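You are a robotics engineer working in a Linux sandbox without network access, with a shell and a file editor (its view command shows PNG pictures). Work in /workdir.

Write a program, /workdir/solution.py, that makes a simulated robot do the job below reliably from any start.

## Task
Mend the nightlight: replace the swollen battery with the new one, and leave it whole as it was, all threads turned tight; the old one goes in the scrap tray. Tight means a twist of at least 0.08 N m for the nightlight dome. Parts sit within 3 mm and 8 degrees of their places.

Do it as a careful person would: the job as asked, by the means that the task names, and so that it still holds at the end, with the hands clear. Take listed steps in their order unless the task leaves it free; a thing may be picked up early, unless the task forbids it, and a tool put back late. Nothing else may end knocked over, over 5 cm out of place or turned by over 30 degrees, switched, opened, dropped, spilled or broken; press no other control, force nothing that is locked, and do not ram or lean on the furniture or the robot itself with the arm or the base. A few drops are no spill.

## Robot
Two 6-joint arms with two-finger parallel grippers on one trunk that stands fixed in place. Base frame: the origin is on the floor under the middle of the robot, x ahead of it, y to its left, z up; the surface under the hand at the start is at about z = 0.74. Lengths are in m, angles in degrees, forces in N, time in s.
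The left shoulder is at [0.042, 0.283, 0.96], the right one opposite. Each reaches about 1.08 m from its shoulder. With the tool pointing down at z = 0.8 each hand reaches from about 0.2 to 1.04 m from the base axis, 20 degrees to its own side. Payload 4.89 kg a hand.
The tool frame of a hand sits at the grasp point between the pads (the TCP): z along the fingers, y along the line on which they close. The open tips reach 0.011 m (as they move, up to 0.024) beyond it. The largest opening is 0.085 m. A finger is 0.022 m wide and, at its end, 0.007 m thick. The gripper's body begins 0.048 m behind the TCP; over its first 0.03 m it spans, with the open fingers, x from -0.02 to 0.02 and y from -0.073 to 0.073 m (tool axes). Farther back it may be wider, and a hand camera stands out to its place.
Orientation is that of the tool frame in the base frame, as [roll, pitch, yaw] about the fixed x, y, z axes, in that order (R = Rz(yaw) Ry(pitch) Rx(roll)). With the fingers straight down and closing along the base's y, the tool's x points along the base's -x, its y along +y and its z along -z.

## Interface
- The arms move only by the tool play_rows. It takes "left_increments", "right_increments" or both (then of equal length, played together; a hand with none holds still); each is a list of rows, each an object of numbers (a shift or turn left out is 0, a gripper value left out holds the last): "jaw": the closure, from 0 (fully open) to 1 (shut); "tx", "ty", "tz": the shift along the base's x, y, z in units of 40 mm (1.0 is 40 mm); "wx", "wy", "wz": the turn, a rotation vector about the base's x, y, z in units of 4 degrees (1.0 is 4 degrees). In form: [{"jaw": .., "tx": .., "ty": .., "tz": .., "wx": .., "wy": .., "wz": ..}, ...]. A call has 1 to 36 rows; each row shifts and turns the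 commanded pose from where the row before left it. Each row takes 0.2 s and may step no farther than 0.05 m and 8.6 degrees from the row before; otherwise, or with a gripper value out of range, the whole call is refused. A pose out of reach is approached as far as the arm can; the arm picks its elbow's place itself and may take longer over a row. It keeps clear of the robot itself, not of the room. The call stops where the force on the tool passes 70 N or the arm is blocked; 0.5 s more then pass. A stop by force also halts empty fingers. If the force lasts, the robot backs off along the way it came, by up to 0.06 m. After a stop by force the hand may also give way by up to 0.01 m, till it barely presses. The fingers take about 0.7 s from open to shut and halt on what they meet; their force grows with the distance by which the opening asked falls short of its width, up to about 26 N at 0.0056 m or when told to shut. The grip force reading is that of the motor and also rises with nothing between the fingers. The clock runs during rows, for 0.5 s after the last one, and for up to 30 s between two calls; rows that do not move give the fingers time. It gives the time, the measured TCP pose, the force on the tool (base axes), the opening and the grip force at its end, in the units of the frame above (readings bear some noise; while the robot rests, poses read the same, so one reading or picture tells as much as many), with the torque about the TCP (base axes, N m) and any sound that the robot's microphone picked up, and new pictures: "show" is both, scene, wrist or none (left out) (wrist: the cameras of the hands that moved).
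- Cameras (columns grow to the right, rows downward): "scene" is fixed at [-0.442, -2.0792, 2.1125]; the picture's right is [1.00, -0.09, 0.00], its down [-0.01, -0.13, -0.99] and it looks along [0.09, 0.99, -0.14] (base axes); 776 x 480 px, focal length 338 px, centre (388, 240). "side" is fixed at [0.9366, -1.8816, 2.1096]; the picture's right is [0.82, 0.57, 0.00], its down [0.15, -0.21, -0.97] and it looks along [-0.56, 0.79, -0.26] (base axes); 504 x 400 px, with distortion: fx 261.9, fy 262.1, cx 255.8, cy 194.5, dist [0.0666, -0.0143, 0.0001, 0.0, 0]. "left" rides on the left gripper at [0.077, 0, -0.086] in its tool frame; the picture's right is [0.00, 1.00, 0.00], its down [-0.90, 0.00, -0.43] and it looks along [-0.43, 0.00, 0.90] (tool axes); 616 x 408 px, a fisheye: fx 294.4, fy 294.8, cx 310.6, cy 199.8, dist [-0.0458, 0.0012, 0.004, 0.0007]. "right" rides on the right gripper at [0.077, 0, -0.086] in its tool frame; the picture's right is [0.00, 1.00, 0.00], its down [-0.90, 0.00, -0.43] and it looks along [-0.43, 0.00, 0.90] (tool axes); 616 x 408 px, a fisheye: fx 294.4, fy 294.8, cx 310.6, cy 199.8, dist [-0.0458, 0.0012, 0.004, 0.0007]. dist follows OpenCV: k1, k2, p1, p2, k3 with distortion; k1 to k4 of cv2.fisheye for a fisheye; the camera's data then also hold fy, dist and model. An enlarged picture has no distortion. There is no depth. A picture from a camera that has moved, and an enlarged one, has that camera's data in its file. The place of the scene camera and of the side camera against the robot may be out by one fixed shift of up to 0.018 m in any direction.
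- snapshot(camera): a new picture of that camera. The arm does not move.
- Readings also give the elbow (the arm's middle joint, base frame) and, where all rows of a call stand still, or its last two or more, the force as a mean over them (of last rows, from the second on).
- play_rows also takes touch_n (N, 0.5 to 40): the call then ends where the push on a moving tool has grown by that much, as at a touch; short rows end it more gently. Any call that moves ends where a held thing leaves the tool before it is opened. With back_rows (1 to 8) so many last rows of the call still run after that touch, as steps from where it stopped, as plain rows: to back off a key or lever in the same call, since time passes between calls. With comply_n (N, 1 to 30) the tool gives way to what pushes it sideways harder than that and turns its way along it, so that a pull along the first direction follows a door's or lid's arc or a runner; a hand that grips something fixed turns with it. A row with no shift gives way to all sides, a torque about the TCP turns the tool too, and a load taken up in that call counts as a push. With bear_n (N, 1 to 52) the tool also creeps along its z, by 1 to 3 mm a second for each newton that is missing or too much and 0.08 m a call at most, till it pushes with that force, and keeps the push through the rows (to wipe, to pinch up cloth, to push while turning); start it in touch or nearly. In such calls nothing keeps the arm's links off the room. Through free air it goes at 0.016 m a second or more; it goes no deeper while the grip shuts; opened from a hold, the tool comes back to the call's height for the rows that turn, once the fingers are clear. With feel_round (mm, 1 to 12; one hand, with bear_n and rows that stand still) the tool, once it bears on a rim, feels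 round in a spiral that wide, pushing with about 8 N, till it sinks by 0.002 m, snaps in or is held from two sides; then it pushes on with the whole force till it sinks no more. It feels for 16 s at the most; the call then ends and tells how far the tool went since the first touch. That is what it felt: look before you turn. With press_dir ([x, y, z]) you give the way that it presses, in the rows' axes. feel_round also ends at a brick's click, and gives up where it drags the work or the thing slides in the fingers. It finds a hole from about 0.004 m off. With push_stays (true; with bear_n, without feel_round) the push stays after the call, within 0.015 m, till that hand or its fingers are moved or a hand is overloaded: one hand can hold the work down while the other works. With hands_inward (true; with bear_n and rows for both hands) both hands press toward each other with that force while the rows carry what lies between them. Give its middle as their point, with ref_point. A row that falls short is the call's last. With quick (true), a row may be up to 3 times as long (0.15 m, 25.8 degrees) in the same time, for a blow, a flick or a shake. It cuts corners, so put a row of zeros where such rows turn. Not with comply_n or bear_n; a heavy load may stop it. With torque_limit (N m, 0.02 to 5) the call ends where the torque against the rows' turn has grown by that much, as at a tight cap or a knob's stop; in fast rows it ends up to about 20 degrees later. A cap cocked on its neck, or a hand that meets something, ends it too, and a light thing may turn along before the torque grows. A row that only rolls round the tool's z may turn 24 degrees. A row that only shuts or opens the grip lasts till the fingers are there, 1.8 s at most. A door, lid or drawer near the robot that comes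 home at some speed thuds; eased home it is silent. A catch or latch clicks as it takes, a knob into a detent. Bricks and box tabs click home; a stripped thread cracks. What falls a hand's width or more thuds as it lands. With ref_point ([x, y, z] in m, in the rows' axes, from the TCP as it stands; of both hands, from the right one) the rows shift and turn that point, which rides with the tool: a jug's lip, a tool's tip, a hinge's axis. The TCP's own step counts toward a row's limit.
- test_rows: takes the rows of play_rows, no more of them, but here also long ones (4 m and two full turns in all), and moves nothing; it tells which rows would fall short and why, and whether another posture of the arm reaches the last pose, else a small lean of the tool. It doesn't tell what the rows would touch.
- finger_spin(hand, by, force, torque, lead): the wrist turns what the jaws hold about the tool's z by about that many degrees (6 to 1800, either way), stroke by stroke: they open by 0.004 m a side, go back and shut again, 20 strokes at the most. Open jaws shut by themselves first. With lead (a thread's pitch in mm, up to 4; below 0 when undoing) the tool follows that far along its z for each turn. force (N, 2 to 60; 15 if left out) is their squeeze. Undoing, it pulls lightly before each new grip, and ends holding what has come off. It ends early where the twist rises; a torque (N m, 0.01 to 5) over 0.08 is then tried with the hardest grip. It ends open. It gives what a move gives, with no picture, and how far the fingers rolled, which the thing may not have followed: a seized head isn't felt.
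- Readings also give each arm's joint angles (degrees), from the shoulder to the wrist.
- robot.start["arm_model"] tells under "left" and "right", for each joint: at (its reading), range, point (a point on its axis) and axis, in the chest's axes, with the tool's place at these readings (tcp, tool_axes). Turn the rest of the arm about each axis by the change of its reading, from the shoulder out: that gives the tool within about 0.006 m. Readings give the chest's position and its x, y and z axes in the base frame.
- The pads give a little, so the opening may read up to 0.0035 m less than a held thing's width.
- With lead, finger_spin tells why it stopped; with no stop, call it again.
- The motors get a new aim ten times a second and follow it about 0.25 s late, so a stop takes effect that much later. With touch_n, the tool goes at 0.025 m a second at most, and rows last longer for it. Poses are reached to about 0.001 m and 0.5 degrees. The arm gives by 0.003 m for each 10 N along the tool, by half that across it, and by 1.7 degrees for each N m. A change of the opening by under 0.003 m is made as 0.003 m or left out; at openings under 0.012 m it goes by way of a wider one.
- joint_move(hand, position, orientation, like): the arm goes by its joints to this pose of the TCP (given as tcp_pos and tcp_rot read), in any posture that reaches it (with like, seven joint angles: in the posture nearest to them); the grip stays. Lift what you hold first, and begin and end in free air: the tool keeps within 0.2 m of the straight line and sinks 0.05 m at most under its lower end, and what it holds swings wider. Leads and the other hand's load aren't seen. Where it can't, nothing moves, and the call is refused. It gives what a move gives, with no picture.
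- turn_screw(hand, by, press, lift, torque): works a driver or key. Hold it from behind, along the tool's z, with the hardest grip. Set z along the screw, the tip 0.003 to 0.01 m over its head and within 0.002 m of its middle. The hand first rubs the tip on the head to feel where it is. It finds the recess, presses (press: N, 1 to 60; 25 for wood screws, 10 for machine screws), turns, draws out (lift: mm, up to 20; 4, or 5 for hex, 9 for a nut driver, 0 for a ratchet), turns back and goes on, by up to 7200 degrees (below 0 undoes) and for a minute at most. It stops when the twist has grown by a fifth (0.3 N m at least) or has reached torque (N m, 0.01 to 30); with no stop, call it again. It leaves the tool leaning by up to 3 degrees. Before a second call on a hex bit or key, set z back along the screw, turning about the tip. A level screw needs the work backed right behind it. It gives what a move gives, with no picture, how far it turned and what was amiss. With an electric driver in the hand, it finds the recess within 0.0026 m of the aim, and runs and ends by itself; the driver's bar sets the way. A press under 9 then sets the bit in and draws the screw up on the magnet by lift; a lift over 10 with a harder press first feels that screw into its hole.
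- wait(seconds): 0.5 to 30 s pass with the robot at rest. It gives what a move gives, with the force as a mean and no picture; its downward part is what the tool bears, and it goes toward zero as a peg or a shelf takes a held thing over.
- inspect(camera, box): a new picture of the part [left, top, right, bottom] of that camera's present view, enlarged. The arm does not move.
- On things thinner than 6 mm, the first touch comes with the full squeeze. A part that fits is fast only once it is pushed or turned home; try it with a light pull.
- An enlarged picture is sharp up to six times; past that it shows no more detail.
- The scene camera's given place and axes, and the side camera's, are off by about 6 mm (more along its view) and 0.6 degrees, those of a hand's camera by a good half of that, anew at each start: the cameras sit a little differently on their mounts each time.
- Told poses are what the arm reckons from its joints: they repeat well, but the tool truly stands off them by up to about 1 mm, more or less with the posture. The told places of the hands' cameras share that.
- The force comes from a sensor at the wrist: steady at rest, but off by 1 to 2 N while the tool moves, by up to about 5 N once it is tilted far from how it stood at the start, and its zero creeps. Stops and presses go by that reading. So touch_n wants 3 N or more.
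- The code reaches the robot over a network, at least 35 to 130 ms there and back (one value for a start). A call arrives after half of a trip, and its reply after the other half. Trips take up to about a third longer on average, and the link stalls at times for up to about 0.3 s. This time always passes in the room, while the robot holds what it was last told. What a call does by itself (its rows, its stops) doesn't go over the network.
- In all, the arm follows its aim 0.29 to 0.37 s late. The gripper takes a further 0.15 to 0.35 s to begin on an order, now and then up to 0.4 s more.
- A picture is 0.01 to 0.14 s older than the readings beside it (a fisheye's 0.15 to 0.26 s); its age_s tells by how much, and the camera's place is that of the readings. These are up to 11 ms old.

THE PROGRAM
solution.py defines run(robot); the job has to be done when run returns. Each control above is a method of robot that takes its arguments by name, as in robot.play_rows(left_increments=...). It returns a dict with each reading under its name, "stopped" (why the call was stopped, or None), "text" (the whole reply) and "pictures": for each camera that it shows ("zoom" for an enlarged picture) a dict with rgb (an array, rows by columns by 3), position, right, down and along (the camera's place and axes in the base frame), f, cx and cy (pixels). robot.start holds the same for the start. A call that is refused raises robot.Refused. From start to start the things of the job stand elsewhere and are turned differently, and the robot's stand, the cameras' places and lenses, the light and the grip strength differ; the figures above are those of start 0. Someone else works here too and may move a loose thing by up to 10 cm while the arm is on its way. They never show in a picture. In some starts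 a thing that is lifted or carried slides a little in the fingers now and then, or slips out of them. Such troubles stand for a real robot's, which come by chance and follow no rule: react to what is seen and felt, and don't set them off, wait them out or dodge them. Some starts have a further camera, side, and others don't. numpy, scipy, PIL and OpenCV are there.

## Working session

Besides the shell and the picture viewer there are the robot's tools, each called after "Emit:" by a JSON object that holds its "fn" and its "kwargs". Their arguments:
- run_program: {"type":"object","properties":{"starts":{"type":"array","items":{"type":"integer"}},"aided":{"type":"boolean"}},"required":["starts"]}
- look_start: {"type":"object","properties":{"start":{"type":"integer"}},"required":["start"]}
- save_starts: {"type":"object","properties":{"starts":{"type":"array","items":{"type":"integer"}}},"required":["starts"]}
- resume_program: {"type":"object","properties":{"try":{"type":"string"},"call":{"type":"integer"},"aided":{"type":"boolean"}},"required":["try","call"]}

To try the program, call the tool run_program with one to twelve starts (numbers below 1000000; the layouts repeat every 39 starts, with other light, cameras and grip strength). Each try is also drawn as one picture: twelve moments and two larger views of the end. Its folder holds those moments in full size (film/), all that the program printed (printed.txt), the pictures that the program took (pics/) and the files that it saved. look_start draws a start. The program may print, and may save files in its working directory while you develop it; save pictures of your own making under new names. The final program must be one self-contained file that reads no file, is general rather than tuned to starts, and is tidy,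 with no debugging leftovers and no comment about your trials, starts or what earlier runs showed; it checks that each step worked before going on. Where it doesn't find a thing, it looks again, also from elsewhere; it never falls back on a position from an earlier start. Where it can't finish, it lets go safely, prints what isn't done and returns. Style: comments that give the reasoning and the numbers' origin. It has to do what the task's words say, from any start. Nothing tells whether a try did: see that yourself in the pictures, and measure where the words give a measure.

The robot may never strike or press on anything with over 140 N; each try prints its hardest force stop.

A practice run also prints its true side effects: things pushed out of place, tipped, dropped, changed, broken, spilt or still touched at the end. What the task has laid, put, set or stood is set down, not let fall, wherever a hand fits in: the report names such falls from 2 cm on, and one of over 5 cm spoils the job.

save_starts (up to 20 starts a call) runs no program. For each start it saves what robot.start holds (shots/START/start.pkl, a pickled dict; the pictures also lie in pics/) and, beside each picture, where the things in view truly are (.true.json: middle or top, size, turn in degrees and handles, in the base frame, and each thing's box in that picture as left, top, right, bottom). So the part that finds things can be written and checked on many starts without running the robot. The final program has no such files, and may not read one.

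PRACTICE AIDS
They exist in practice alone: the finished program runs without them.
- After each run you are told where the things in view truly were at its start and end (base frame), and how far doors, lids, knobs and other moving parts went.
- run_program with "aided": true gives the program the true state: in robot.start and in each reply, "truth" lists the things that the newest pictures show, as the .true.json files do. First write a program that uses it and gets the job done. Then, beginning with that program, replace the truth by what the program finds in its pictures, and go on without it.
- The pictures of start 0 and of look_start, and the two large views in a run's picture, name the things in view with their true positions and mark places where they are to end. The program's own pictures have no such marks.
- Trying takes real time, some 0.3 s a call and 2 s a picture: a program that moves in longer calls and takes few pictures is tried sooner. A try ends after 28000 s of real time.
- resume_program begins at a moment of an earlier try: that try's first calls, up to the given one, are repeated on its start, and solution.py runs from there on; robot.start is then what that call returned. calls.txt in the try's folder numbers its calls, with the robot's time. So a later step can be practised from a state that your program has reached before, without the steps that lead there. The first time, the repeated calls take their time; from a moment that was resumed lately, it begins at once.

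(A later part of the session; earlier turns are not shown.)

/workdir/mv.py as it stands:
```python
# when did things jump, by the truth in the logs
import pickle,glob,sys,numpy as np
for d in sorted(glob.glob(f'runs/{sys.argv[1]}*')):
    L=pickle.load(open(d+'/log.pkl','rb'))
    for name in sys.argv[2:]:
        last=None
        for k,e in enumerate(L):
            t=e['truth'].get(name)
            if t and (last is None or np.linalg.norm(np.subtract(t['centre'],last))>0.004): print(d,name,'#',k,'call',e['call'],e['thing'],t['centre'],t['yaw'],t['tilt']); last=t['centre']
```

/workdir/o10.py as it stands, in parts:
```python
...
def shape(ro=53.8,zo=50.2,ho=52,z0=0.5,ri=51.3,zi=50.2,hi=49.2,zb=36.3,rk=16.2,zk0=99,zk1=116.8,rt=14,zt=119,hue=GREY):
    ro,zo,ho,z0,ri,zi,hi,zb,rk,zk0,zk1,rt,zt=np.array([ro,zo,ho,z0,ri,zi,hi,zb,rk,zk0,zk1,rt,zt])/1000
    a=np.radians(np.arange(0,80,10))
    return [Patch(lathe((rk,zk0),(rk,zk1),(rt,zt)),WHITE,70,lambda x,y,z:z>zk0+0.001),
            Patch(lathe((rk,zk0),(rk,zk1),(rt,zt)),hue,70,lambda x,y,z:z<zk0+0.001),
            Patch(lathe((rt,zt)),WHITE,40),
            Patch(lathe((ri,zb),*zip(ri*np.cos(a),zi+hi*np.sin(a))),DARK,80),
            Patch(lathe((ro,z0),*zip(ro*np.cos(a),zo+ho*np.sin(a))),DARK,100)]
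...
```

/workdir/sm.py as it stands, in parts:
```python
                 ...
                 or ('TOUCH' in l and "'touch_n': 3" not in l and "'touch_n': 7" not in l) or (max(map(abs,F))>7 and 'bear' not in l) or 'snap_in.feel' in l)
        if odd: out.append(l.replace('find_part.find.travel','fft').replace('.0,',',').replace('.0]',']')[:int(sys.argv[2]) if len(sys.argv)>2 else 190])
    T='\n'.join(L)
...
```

Emit:
{"fn": "run_program", "kwargs": {"starts": [52,54,56,58,60,61,72,75,80,83,88,89], "aided": true}}

```text
start 52: the program ran to its end; ended at 489 s after 258 calls; force stops 0; side effects: none; picture: runs/024_start52/film.png
truly, at the start (base frame, m): nightlight base middle [0.85, 0.063, 0.782], turned -92.0 degrees; prism lens middle [0.861, 0.062, 0.851], turned -92.0 degrees; new battery middle [0.822, 0.292, 0.753], turned -105.0 degrees; light board middle [0.861, 0.062, 0.83], turned -92.0 degrees; nightlight dome middle [0.861, 0.062, 0.842], turned -92.0 degrees; lamp scrap top [0.809, -0.357, 0.744], turned -92.0 degrees; spares tray middle [0.822, 0.292, 0.746], turned -105.0 degrees; scrap tray middle [0.809, -0.357, 0.746], turned -92.0 degrees
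truly, at the end (base frame, m): nightlight base middle [0.85, 0.064, 0.782], turned -93.0 degrees; prism lens middle [0.861, 0.063, 0.851], turned -94.0 degrees; new battery middle [0.861, 0.063, 0.802], turned -93.0 degrees; light board middle [0.861, 0.063, 0.83], turned -93.0 degrees; nightlight dome middle [0.861, 0.063, 0.842], turned -92.0 degrees; swollen battery middle [0.809, -0.358, 0.753], turned -100.0 degrees; lamp scrap top [0.809, -0.357, 0.744], turned -92.0 degrees; scrap tray middle [0.809, -0.357, 0.746], turned -92.0 degrees; spares tray middle [0.822, 0.292, 0.746], turned -105.0 degrees
The nightlight is mended.
calls 258 t 489.1

start 54: the program ran to its end; ended at 470 s after 254 calls; force stops 0; side effects: none; picture: runs/024_start54/film.png
truly, at the start (base frame, m): nightlight base middle [0.7, -0.041, 0.782], turned -46.0 degrees; prism lens middle [0.708, -0.034, 0.851], turned -46.0 degrees; new battery middle [0.808, 0.261, 0.753], turned -112.0 degrees; light board middle [0.708, -0.034, 0.83], turned -46.0 degrees; nightlight dome middle [0.708, -0.034, 0.842], turned -46.0 degrees; lamp scrap top [0.801, -0.321, 0.744], turned -96.0 degrees; scrap tray middle [0.801, -0.321, 0.746], turned -96.0 degrees; spares tray middle [0.808, 0.261, 0.746], turned -112.0 degrees
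truly, at the end (base frame, m): nightlight base middle [0.7, -0.043, 0.782], turned -45.0 degrees; prism lens middle [0.708, -0.036, 0.851], turned -45.0 degrees; new battery middle [0.708, -0.036, 0.802], turned -45.0 degrees; light board middle [0.708, -0.036, 0.83], turned -45.0 degrees; nightlight dome middle [0.708, -0.036, 0.842], turned -46.0 degrees; swollen battery middle [0.8, -0.323, 0.753], turned -100.0 degrees; lamp scrap top [0.801, -0.321, 0.744], turned -96.0 degrees; scrap tray middle [0.801, -0.321, 0.746], turned -96.0 degrees; spares tray middle [0.808, 0.261, 0.746], turned -112.0 degrees
truly, parts that move: mailer front wall turns from 90 (shut) to 0 (open) degrees: 0 at the start, 0 to 0 on the way, 0 at the end
The nightlight is mended.
calls 254 t 469.9

start 56: the program ran to its end; ended at 609 s after 279 calls; force stops 0; side effects: none; picture: runs/024_start56/film.png
truly, at the start (base frame, m): nightlight base middle [0.875, -0.111, 0.782], turned -110.0 degrees; prism lens middle [0.885, -0.115, 0.851], turned -110.0 degrees; new battery middle [0.827, 0.235, 0.753], turned -108.0 degrees; light board middle [0.885, -0.115, 0.83], turned -110.0 degrees; nightlight dome middle [0.885, -0.115, 0.842], turned -110.0 degrees; lamp scrap top [0.893, -0.396, 0.744], turned -71.0 degrees; scrap tray middle [0.893, -0.396, 0.746], turned -71.0 degrees
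truly, at the end (base frame, m): nightlight base middle [0.875, -0.113, 0.782], turned -109.0 degrees; prism lens middle [0.885, -0.117, 0.851], turned -109.0 degrees; new battery middle [0.885, -0.117, 0.802], turned -109.0 degrees; light board middle [0.885, -0.117, 0.83], turned -109.0 degrees; nightlight dome middle [0.885, -0.117, 0.842], turned 62.0 degrees; swollen battery middle [0.892, -0.396, 0.753], turned -173.0 degrees; lamp scrap top [0.893, -0.396, 0.744], turned -71.0 degrees; scrap tray middle [0.893, -0.396, 0.746], turned -71.0 degrees; spares tray middle [0.827, 0.235, 0.746], turned -108.0 degrees
The nightlight is mended.
calls 279 t 609.1

start 58: the program ran to its end; ended at 501 s after 261 calls; force stops 0; side effects: none; picture: runs/024_start58/film.png
truly, at the start (base frame, m): nightlight base middle [0.877, -0.057, 0.782], turned -136.0 degrees; prism lens middle [0.885, -0.065, 0.851], turned -136.0 degrees; new battery middle [0.878, 0.268, 0.753], turned -53.0 degrees; light board middle [0.885, -0.065, 0.83], turned -136.0 degrees; nightlight dome middle [0.885, -0.065, 0.842], turned -136.0 degrees; lamp scrap top [0.863, -0.358, 0.744], turned -91.0 degrees; scrap tray middle [0.863, -0.358, 0.746], turned -91.0 degrees
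truly, at the end (base frame, m): nightlight base middle [0.877, -0.059, 0.782], turned -136.0 degrees; prism lens middle [0.885, -0.066, 0.851], turned -135.0 degrees; new battery middle [0.885, -0.067, 0.802], turned -136.0 degrees; light board middle [0.885, -0.067, 0.83], turned -136.0 degrees; nightlight dome middle [0.885, -0.067, 0.842], turned -134.0 degrees; swollen battery middle [0.862, -0.358, 0.753], turned -100.0 degrees; lamp scrap top [0.863, -0.358, 0.744], turned -91.0 degrees; scrap tray middle [0.863, -0.358, 0.746], turned -91.0 degrees; spares tray middle [0.878, 0.268, 0.746], turned -53.0 degrees
The nightlight is mended.
calls 261 t 501.4

start 60: the program ran to its end; ended at 36 s after 20 calls; force stops 0; side effects: none; picture: runs/024_start60/film.png
truly, at the start (base frame, m): nightlight base middle [0.894, 0.142, 0.782], turned -90.0 degrees; prism lens middle [0.905, 0.142, 0.851], turned -90.0 degrees; new battery middle [0.838, 0.31, 0.753], turned -88.0 degrees; light board middle [0.905, 0.142, 0.83], turned -90.0 degrees; nightlight dome middle [0.905, 0.142, 0.842], turned -90.0 degrees; lamp scrap top [0.912, -0.314, 0.744], turned -89.0 degrees; spares tray middle [0.838, 0.31, 0.746], turned -88.0 degrees; scrap tray middle [0.912, -0.314, 0.746], turned -89.0 degrees
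truly, at the end (base frame, m): nightlight base middle [0.894, 0.142, 0.782], turned -90.0 degrees; prism lens middle [0.905, 0.142, 0.851], turned -90.0 degrees; new battery middle [0.838, 0.31, 0.753], turned -88.0 degrees; light board middle [0.905, 0.142, 0.83], turned -90.0 degrees; nightlight dome middle [0.905, 0.142, 0.842], turned -90.0 degrees; lamp scrap top [0.912, -0.314, 0.744], turned -89.0 degrees; spares tray middle [0.838, 0.31, 0.746], turned -88.0 degrees; nightlight leaflet middle [1.164, 0.205, 0.873], turned -80.0 degrees; scrap tray middle [0.912, -0.314, 0.746], turned -89.0 degrees
Stopped: the left hand cannot reach [1.02 0.1  0.94]. Not done: take hold of the lamp; take off the dome; take off the lens; take off the light board; lay the swollen battery in the scrap tray; put in the new battery; put back the light board; put back the lens; screw the dome on tight; slide the lamp back.
calls 20 t 36.4

start 61: the program ran to its end; ended at 487 s after 254 calls; force stops 0; side effects: none; picture: runs/024_start61/film.png
truly, at the start (base frame, m): nightlight base middle [0.767, 0.214, 0.782], turned -85.0 degrees; prism lens middle [0.778, 0.215, 0.851], turned -85.0 degrees; new battery middle [0.782, 0.378, 0.753], turned -61.0 degrees; light board middle [0.778, 0.215, 0.83], turned -85.0 degrees; nightlight dome middle [0.778, 0.215, 0.842], turned -85.0 degrees; lamp scrap top [0.811, -0.249, 0.744], turned -102.0 degrees; spares tray middle [0.782, 0.378, 0.746], turned -61.0 degrees; scrap tray middle [0.811, -0.249, 0.746], turned -102.0 degrees
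truly, at the end (base frame, m): nightlight base middle [0.766, 0.214, 0.782], turned -84.0 degrees; prism lens middle [0.777, 0.215, 0.851], turned -84.0 degrees; new battery middle [0.777, 0.215, 0.802], turned -84.0 degrees; light board middle [0.777, 0.215, 0.83], turned -84.0 degrees; nightlight dome middle [0.777, 0.215, 0.842], turned -78.0 degrees; swollen battery middle [0.811, -0.25, 0.753], turned -100.0 degrees; lamp scrap top [0.811, -0.249, 0.744], turned -102.0 degrees; spares tray middle [0.782, 0.378, 0.746], turned -61.0 degrees; scrap tray middle [0.811, -0.249, 0.746], turned -102.0 degrees
The nightlight is mended.
calls 254 t 486.6

start 72: the program ran to its end; ended at 483 s after 255 calls; force stops 0; side effects: none; picture: runs/024_start72/film.png
truly, at the start (base frame, m): nightlight base middle [0.706, 0.092, 0.782], turned -123.0 degrees; prism lens middle [0.716, 0.086, 0.851], turned -123.0 degrees; new battery middle [0.749, 0.335, 0.753], turned -95.0 degrees; light board middle [0.716, 0.086, 0.83], turned -123.0 degrees; nightlight dome middle [0.716, 0.086, 0.842], turned -123.0 degrees; lamp scrap top [0.796, -0.292, 0.744], turned -93.0 degrees; spares tray middle [0.749, 0.335, 0.746], turned -95.0 degrees; scrap tray middle [0.796, -0.292, 0.746], turned -93.0 degrees
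truly, at the end (base frame, m): nightlight base middle [0.706, 0.093, 0.782], turned -123.0 degrees; prism lens middle [0.714, 0.086, 0.851], turned -123.0 degrees; new battery middle [0.715, 0.087, 0.802], turned -123.0 degrees; light board middle [0.715, 0.087, 0.83], turned -123.0 degrees; nightlight dome middle [0.715, 0.087, 0.842], turned -122.0 degrees; swollen battery middle [0.797, -0.293, 0.753], turned -100.0 degrees; lamp scrap top [0.796, -0.292, 0.744], turned -93.0 degrees; spares tray middle [0.749, 0.335, 0.746], turned -95.0 degrees; scrap tray middle [0.796, -0.292, 0.746], turned -93.0 degrees
The nightlight is mended.
calls 255 t 482.8

start 75: the program ran to its end; ended at 518 s after 262 calls; force stops 0; side effects: none; picture: runs/024_start75/film.png
truly, at the start (base frame, m): nightlight base middle [0.757, 0.049, 0.782], turned -41.0 degrees; prism lens middle [0.764, 0.058, 0.851], turned -41.0 degrees; new battery middle [0.804, 0.261, 0.753], turned -90.0 degrees; light board middle [0.764, 0.058, 0.83], turned -41.0 degrees; nightlight dome middle [0.764, 0.058, 0.842], turned -41.0 degrees; lamp scrap top [0.809, -0.323, 0.744], turned -125.0 degrees; scrap tray middle [0.809, -0.323, 0.746], turned -125.0 degrees; spares tray middle [0.804, 0.261, 0.746], turned -90.0 degrees
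truly, at the end (base frame, m): nightlight base middle [0.755, 0.051, 0.782], turned -42.0 degrees; prism lens middle [0.762, 0.059, 0.851], turned -42.0 degrees; new battery middle [0.762, 0.059, 0.802], turned -42.0 degrees; light board middle [0.762, 0.059, 0.83], turned -42.0 degrees; nightlight dome middle [0.762, 0.059, 0.842], turned -38.0 degrees; swollen battery middle [0.809, -0.324, 0.753], turned -100.0 degrees; lamp scrap top [0.809, -0.323, 0.744], turned -125.0 degrees; scrap tray middle [0.809, -0.323, 0.746], turned -125.0 degrees; spares tray middle [0.804, 0.261, 0.746], turned -90.0 degrees
The nightlight is mended.
calls 262 t 517.7

start 80: the program ran to its end; ended at 505 s after 255 calls; force stops 0; side effects: none; picture: runs/024_start80/film.png
truly, at the start (base frame, m): nightlight base middle [0.866, 0.052, 0.782], turned -92.0 degrees; prism lens middle [0.877, 0.051, 0.851], turned -92.0 degrees; new battery middle [0.858, 0.269, 0.753], turned -93.0 degrees; light board middle [0.877, 0.051, 0.83], turned -92.0 degrees; nightlight dome middle [0.877, 0.051, 0.842], turned -92.0 degrees; lamp scrap top [0.915, -0.365, 0.744], turned -85.0 degrees; spares tray middle [0.858, 0.269, 0.746], turned -93.0 degrees
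truly, at the end (base frame, m): nightlight base middle [0.865, 0.05, 0.782], turned -91.0 degrees; prism lens middle [0.876, 0.05, 0.851], turned -91.0 degrees; new battery middle [0.876, 0.05, 0.802], turned -92.0 degrees; light board middle [0.876, 0.05, 0.83], turned -91.0 degrees; nightlight dome middle [0.876, 0.05, 0.842], turned -88.0 degrees; swollen battery middle [0.914, -0.366, 0.753], turned -100.0 degrees; lamp scrap top [0.915, -0.365, 0.744], turned -85.0 degrees; spares tray middle [0.858, 0.269, 0.746], turned -93.0 degrees; scrap tray middle [0.915, -0.365, 0.746], turned -85.0 degrees
The nightlight is mended.
calls 255 t 504.7

start 83: the program ran to its end; ended at 519 s after 259 calls; force stops 0; side effects: none; picture: runs/024_start83/film.png
truly, at the start (base frame, m): nightlight base middle [0.802, 0.095, 0.782], turned -85.0 degrees; prism lens middle [0.813, 0.096, 0.851], turned -85.0 degrees; new battery middle [0.741, 0.299, 0.753], turned -94.0 degrees; light board middle [0.813, 0.096, 0.83], turned -85.0 degrees; nightlight dome middle [0.813, 0.096, 0.842], turned -85.0 degrees; lamp scrap top [0.832, -0.323, 0.744], turned -117.0 degrees; scrap tray middle [0.832, -0.323, 0.746], turned -117.0 degrees; spares tray middle [0.741, 0.299, 0.746], turned -94.0 degrees
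truly, at the end (base frame, m): nightlight base middle [0.803, 0.094, 0.782], turned -85.0 degrees; prism lens middle [0.814, 0.095, 0.851], turned -84.0 degrees; new battery middle [0.814, 0.095, 0.802], turned -85.0 degrees; light board middle [0.814, 0.095, 0.83], turned -85.0 degrees; nightlight dome middle [0.814, 0.095, 0.842], turned -84.0 degrees; swollen battery middle [0.833, -0.324, 0.753], turned -100.0 degrees; lamp scrap top [0.832, -0.323, 0.744], turned -117.0 degrees; spares tray middle [0.741, 0.299, 0.746], turned -94.0 degrees; scrap tray middle [0.832, -0.323, 0.746], turned -117.0 degrees
The nightlight is mended.
calls 259 t 518.7

start 88: the program ran to its end; ended at 500 s after 256 calls; force stops 0; side effects: none; picture: runs/024_start88/film.png
truly, at the start (base frame, m): nightlight base middle [0.687, -0.051, 0.782], turned -90.0 degrees; prism lens middle [0.698, -0.051, 0.851], turned -90.0 degrees; new battery middle [0.802, 0.275, 0.753], turned -61.0 degrees; light board middle [0.698, -0.051, 0.83], turned -90.0 degrees; nightlight dome middle [0.698, -0.051, 0.842], turned -90.0 degrees; lamp scrap top [0.792, -0.356, 0.744], turned -64.0 degrees; spares tray middle [0.802, 0.275, 0.746], turned -61.0 degrees; scrap tray middle [0.792, -0.356, 0.746], turned -64.0 degrees
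truly, at the end (base frame, m): nightlight base middle [0.687, -0.051, 0.782], turned -90.0 degrees; prism lens middle [0.698, -0.051, 0.851], turned -89.0 degrees; new battery middle [0.698, -0.051, 0.802], turned -90.0 degrees; light board middle [0.698, -0.051, 0.83], turned -90.0 degrees; nightlight dome middle [0.698, -0.051, 0.842], turned -82.0 degrees; swollen battery middle [0.791, -0.357, 0.753], turned -100.0 degrees; lamp scrap top [0.792, -0.356, 0.744], turned -64.0 degrees; scrap tray middle [0.792, -0.356, 0.746], turned -64.0 degrees; spares tray middle [0.802, 0.275, 0.746], turned -61.0 degrees
truly, parts that move: mailer front wall turns from 90 (shut) to 0 (open) degrees: 0 at the start, 0 to 0 on the way, 0 at the end; mailer left front ear turns from 90 (shut) to 0 (open) degrees: -0 at the start, -0 to -0 on the way, -0 at the end; mailer right front ear turns from 90 (shut) to 0 (open) degrees: -0 at the start, -0 to -0 on the way, -0 at the end; mailer right outer wall turns from 90 (shut) to 0 (open) degrees: -0 at the start, -0 to -0 on the way, -0 at the end; mailer right inner wall turns from 90 (shut) to 0 (open) degrees: 0 at the start, 0 to 0 on the way, 0 at the end; mailer left inner wall turns from 90 (shut) to 0 (open) degrees: 0 at the start, 0 to 0 on the way, 0 at the end
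The nightlight is mended.
calls 256 t 500.2

start 89: the program ran to its end; ended at 492 s after 255 calls; force stops 0; side effects: none; picture: runs/024_start89/film.png
truly, at the start (base frame, m): nightlight base middle [0.801, 0.063, 0.782], turned -141.0 degrees; prism lens middle [0.808, 0.055, 0.851], turned -141.0 degrees; new battery middle [0.763, 0.383, 0.753], turned -79.0 degrees; light board middle [0.808, 0.055, 0.83], turned -141.0 degrees; nightlight dome middle [0.808, 0.055, 0.842], turned -141.0 degrees; lamp scrap top [0.873, -0.239, 0.744], turned -99.0 degrees; spares tray middle [0.763, 0.383, 0.746], turned -79.0 degrees
truly, at the end (base frame, m): nightlight base middle [0.798, 0.062, 0.782], turned -141.0 degrees; prism lens middle [0.805, 0.054, 0.851], turned -141.0 degrees; new battery middle [0.805, 0.053, 0.802], turned -141.0 degrees; light board middle [0.805, 0.053, 0.83], turned -141.0 degrees; nightlight dome middle [0.805, 0.053, 0.842], turned -141.0 degrees; swollen battery middle [0.872, -0.239, 0.753], turned -100.0 degrees; lamp scrap top [0.873, -0.239, 0.744], turned -99.0 degrees; spares tray middle [0.763, 0.383, 0.746], turned -79.0 degrees; scrap tray middle [0.873, -0.239, 0.746], turned -99.0 degrees
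The nightlight is mended.
calls 255 t 491.8
```

```bash
cd /workdir; python3 sm.py 024 170 10 | grep -v "travel.go"
```

```text
== runs/024_start52 calls 258 snaps 2 grips 8 spins 2
   132 t269 l fit_new_battery.lower_into_lamp.bear {'bear_n': 8, 'feel_round': 4} [707.9, 42.3, 821.6] g34.1 F[-4, -1, 10] the left tool went since the first touch: [0.0016,
== runs/024_start54 calls 254 snaps 2 grips 8 spins 2
== runs/024_start56 calls 279 snaps 2 grips 10 spins 3
   32 t114 r park.take.unscrew.feel {'touch_n': 8} [787.7, -4.7, 934.2] g0.0 F[-0, -0, -0] stopped in row 7 (right hand): the held thing left the tool; the commanded pose is
   40 t126 r park.take.unscrew.feel {'touch_n': 8} [788.7, -4.6, 909.4] g32.0 F[2, -1, -4] TOUCH
   99 t281 r scrap_old_battery.carry.go  [831.2, -132.2, 868.6] g0.0 F[-1, -0, -0] stopped in row 5 (right hand): the held thing left the tool; the commanded pose is now the
      SEE #14 swollen battery fit 0.36 LOW at [845.1, -162.1, 751.8] yaw 7.0 lean 4.8 d [13.9, -29.9, 11.8]
      SEE #16 swollen battery fit 0.34 LOW at [789.1, -10.5, 793] yaw -10.0 lean 0.0 d [-0.9, -5.5, 0]
== runs/024_start58 calls 261 snaps 2 grips 8 spins 2
      SEE #23 light board fit 0.10 LOW at [741.4, -160.2, 739.3] yaw -89.0 lean 3.8 d [-18.6, 9.8, -0.7]
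      SEE #25 light board fit 0.28 LOW at [748.1, 17.4, 816] yaw -48.4 lean 0.0 d [-12.1, -22.6, 0]
== runs/024_start60 calls 20 snaps 0 grips 0 spins 0
   17 t33 r let_go_safely.release.set_gap  [641.1, -419.7, 1020] g85.3 F[-0, 0, -0]
   18 t34 r let_go_safely.go  [641.1, -419.7, 1020] g85.3 F[-0, 0, -0]
   19 t35 l let_go_safely.release.set_gap  [865.4, 152.5, 1026.2] g85.3 F[-1, -1, 1]
   20 t36 l let_go_safely.go  [864.5, 152.5, 1026.6] g85.3 F[-0, -1, 1]
== runs/024_start61 calls 254 snaps 2 grips 8 spins 2
== runs/024_start72 calls 255 snaps 2 grips 8 spins 2
   21 t44 l fetch_lamp.slide_lamp.go  [639.4, 54.4, 766.3] g43.9 F[2, 9, 0]
   22 t45 l fetch_lamp.slide_lamp.check_hold  [639.3, 54.2, 766.3] g43.9 F[2, 8, 0]
== runs/024_start75 calls 262 snaps 2 grips 8 spins 2
   132 t270 l fit_new_battery.lower_into_lamp.bear {'bear_n': 8, 'feel_round': 4} [709.8, 40.7, 821.5] g34.0 F[-0, 0, 2] the left tool went since the first touch: [-0.0012, 
      SEE #34 dome fit 0.04 LOW at [646.9, -402.1, 740] yaw -10.0 lean 0.0 d [-3.1, 2.9, 0]
      SEE #36 dome fit 0.15 LOW at [705.2, -3.5, 782] yaw -9.8 lean 0.0 d [-4.3, -42.4, 0]
== runs/024_start80 calls 255 snaps 2 grips 8 spins 2
== runs/024_start83 calls 259 snaps 2 grips 8 spins 2
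      SEE #23 light board fit 0.07 LOW at [726, -175.4, 742.2] yaw -11.1 lean 4.4 d [11, -5.4, 2.2]
      SEE #25 light board fit 0.28 LOW at [703.8, 14, 816] yaw -49.4 lean 0.0 d [-11.4, -25.7, 0]
== runs/024_start88 calls 256 snaps 2 grips 8 spins 2
== runs/024_start89 calls 255 snaps 2 grips 8 spins 2
```

```bash
cd /workdir && head -24 runs/024_start60/log.txt | grep -v calibrate | cut -c1-200; sed -n '/^30 /,/^47 /p;/^97 /,/SEE #19/p' runs/024_start56/log.txt | sed 's/find_part.find.//; s/\.0,/,/g; s/\.0]/]/g; s/scrap_old_battery/scrap/' | grep -v set_gap | cut -c1-250; python3 mv.py 024_start56 "swollen battery" "prism lens" | cut -d' ' -f2-; python3 lv.py 024_start60 0 760 && cp v/a.png v/b1.png && python3 lv.py 024_start56 14,15,17,18 380 && python3 -c "
import cv2,numpy as np
a,b=cv2.imread('v/b1.png'),cv2.imread('v/a.png'); w=max(a.shape[1],b.shape[1])
cv2.imwrite('v/a.png',np.vstack([np.pad(x,((0,0),(0,w-x.shape[1]),(0,0))) for x in (a[:510],b)]))"
```

```text
   MOUNT left [0.1, -1.6, -1.6]
   MOUNT right [-2.5, -0.8, 4.3]
7 t10 l survey.go  [679.6, 220.4, 1139.7] g85.3 F[-0.0, -0.0, -0.0]
9 t13 r survey.go  [680.3, -219.5, 1140.2] g85.3 F[-1.0, 0.0, -0.0]
   SEE #0 nightlight fit 0.63 at [907.5, 141.0, 739.9] yaw 157.7 lean 0.0 d 
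   SEE #1 new battery fit 0.96 at [839.4, 309.9, 744.0] yaw 2.7 lean 0.0 d 
   SEE #2 scrap tray fit 0.99 at [911.7, -312.6, 739.9] yaw 1.3 lean 0.0 d 
11 t24 r fetch_lamp.stand_by.travel.go  [641.0, -420.0, 1019.9] g85.3 F[0.0, -0.0, 0.0]
12 t25 r fetch_lamp.stand_by.travel.go  [641.1, -419.8, 1020.0] g85.3 F[-0.0, 0.0, 0.0]
13 t26 l fetch_lamp.hold_lamp.set_gap  [679.6, 220.3, 1139.7] g75.2 F[-1.0, -0.0, -0.0]
14 t30 l fetch_lamp.hold_lamp.find.travel.go  [865.1, 152.0, 1029.4] g75.2 F[-1.0, -1.0, 1.0] left hand out of reach, approached as far as the arm can: row 13 (row 13: joint 3 at its end (1 is at the 
15 t31 l fetch_lamp.hold_lamp.find.travel.go  [864.6, 152.2, 1028.3] g75.2 F[-0.0, -1.0, 1.0] left hand out of reach, approached as far as the arm can: row 1 (row 1: joint 3 at its end (1 is at the sh
16 t32 l fetch_lamp.hold_lamp.find.travel.go  [865.4, 152.5, 1026.2] g75.2 F[-0.0, -1.0, 1.0] left hand out of reach, approached as far as the arm can: row 1 (row 1: joint 3 at its end (1 is at the sh
17 t33 r let_go_safely.release.set_gap  [641.1, -419.7, 1020.0] g85.3 F[-0.0, 0.0, -0.0]
18 t34 r let_go_safely.go  [641.1, -419.7, 1020.0] g85.3 F[-0.0, 0.0, -0.0]
19 t35 l let_go_safely.release.set_gap  [865.4, 152.5, 1026.2] g85.3 F[-1.0, -1.0, 1.0]
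20 t36 l let_go_safely.go  [864.5, 152.5, 1026.6] g85.3 F[-0.0, -1.0, 1.0]
31 t112 r park.take.unscrew.spin {'by': -720, 'force': 25, 'lead': -4.0} [787.6, -4.5, 915.6] g32.0 F[0, -0, -1] fingers rolled: -541.0 strokes: 5 stopped: it has come off its thread and is still held
32 t114 r park.take.unscrew.feel {'touch_n': 8} [787.7, -4.7, 934.2] g0.0 F[-0, -0, -0] stopped in row 7 (right hand): the held thing left the tool; the commanded pose is now the measured one
34 t117 r park.take.grip.travel.go  [787.5, -4.5, 958.5] g60.0 F[0, 0, -0]
   SEE #6 dome fit 0.68 at [788.5, -4.2, 785] yaw 170.5 lean 0.0 d [0.8, 0.5, 0]
36 t119 r park.take.grip.reach_round.go  [788.5, -4.8, 958.6] g60.0 F[0, 0, -0]
37 t122 r park.take.grip.reach_round.feel {'touch_n': 4} [788.4, -4.1, 908.6] g60.0 F[-0, -0, 0]
   SEE #7 dome fit 0.56 at [788.2, -4.2, 785.4] yaw 170.5 lean 0.0 d [-0.3, -0, 0.3]
40 t126 r park.take.unscrew.feel {'touch_n': 8} [788.7, -4.6, 909.4] g32.0 F[2, -1, -4] TOUCH
41 t176 r park.take.unscrew.spin {'by': -720, 'force': 25, 'lead': -4.0} [789.2, -3.5, 915.5] g31.5 F[0, -0, -1] fingers rolled: -238.0 strokes: 5 stopped: it has come off its thread and is still held
42 t178 r park.take.unscrew.feel {'touch_n': 8} [789.5, -3.3, 934.6] g31.5 F[-0, 0, -1]
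43 t182 r park.take.unscrew.go  [789.7, -3.4, 934.2] g31.5 F[-0, -0, -1]
44 t184 r park.set_down.carry.go  [789.5, -3.5, 1004.5] g31.5 F[0, 0, -1]
45 t186 r park.set_down.carry.go  [778.7, -140.8, 1004.6] g31.5 F[-0, -1, -1]
46 t188 r park.set_down.carry.go  [779, -140.8, 905.8] g31.5 F[0, -0, -1]
47 t193 r park.set_down.carry.go  [750.2, -509.6, 905.6] g31.5 F[-0, -0, -1]
97 t278 r scrap.take.feel {'touch_n': 20} [789, -2.4, 836.5] g34.0 F[-0, -0, -0] heard: pop
98 t280 r scrap.carry.go  [789.1, -2.6, 868.5] g34.0 F[0, -1, -1]
99 t281 r scrap.carry.go  [831.2, -132.2, 868.6] g0.0 F[-1, -0, -0] stopped in row 5 (right hand): the held thing left the tool; the commanded pose is now the measured one
101 t285 r scrap.take.grip.travel.go  [831.1, -132, 817.4] g56.5 F[-0, -0, 0]
   SEE #14 swollen battery fit 0.36 LOW at [845.1, -162.1, 751.8] yaw 7.0 lean 4.8 d [13.9, -29.9, 11.8]
103 t286 r scrap.take.grip.search.travel.go  [831.2, -132, 863.2] g56.5 F[0, -0, 0]
104 t290 r scrap.take.grip.search.travel.go  [807.6, -133.5, 999.8] g56.5 F[-0, -0, -0]
   SEE #15 swollen battery fit 0.70 at [870.8, -151.8, 740] yaw -83.8 lean 0.0 d 
   SEE #16 swollen battery fit 0.34 LOW at [789.1, -10.5, 793] yaw -10.0 lean 0.0 d [-0.9, -5.5, 0]
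106 t295 r scrap.take.grip.travel.go  [870.2, -151.1, 863] g56.5 F[-0, -0, -0]
107 t297 r scrap.take.grip.travel.go  [870.5, -151.3, 817.3] g56.5 F[0, 0, 0]
   SEE #17 swollen battery fit 0.78 at [872.7, -149.3, 738.9] yaw -82.6 lean 0.0 d [1.9, 2.5, -1.1]
109 t299 r scrap.take.grip.reach_round.go  [872.7, -149, 816.4] g56.5 F[0, -1, -0]
110 t302 r scrap.take.grip.reach_round.feel {'touch_n': 4} [873, -149.1, 766.6] g56.5 F[-1, -0, 0]
   SEE #18 swollen battery fit 0.85 at [872.5, -148.9, 738.7] yaw -82.5 lean 0.0 d [-0.2, 0.4, -0.3]
113 t306 r scrap.take.feel {'touch_n': 20} [872.6, -148.9, 783.2] g34.0 F[0, -1, -1]
114 t307 r scrap.carry.go  [872.8, -148.8, 809.5] g34.0 F[-0, -1, -0]
115 t310 r scrap.carry.go  [944.2, -393.6, 809.7] g34.0 F[0, -0, -1]
116 t312 r scrap.find.travel.go  [944.1, -394.5, 810.2] g34.0 F[0, -0, -0]
   SEE #19 scrap tray fit 0.78 at [892.3, -396.7, 740.3] yaw 18.6 lean 0.0 d [-1.6, 4.1, 0.3]
swollen battery # 12 call 92 swollen battery [0.789, -0.003, 0.802] -99.0 0
swollen battery # 14 call 102 swollen battery [0.872, -0.149, 0.749] -173.0 0
swollen battery # 19 call 117 scrap tray [0.944, -0.394, 0.788] -173.0 0
swollen battery # 20 call 126 swollen battery [0.892, -0.396, 0.753] -173.0 0
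prism lens # 0 call 10 nightlight [0.885, -0.115, 0.851] -110.0 0
prism lens # 4 call 26 dome [0.789, -0.005, 0.851] -100.0 0
prism lens # 10 call 74 light board [0.751, -0.329, 0.756] -100.0 0
prism lens # 37 call 221 lens [0.789, -0.007, 0.874] -99.0 0
prism lens # 38 call 230 light board [0.789, -0.007, 0.851] -99.0 0
prism lens # 46 call 277 nightlight [0.885, -0.117, 0.851] -109.0 0
```

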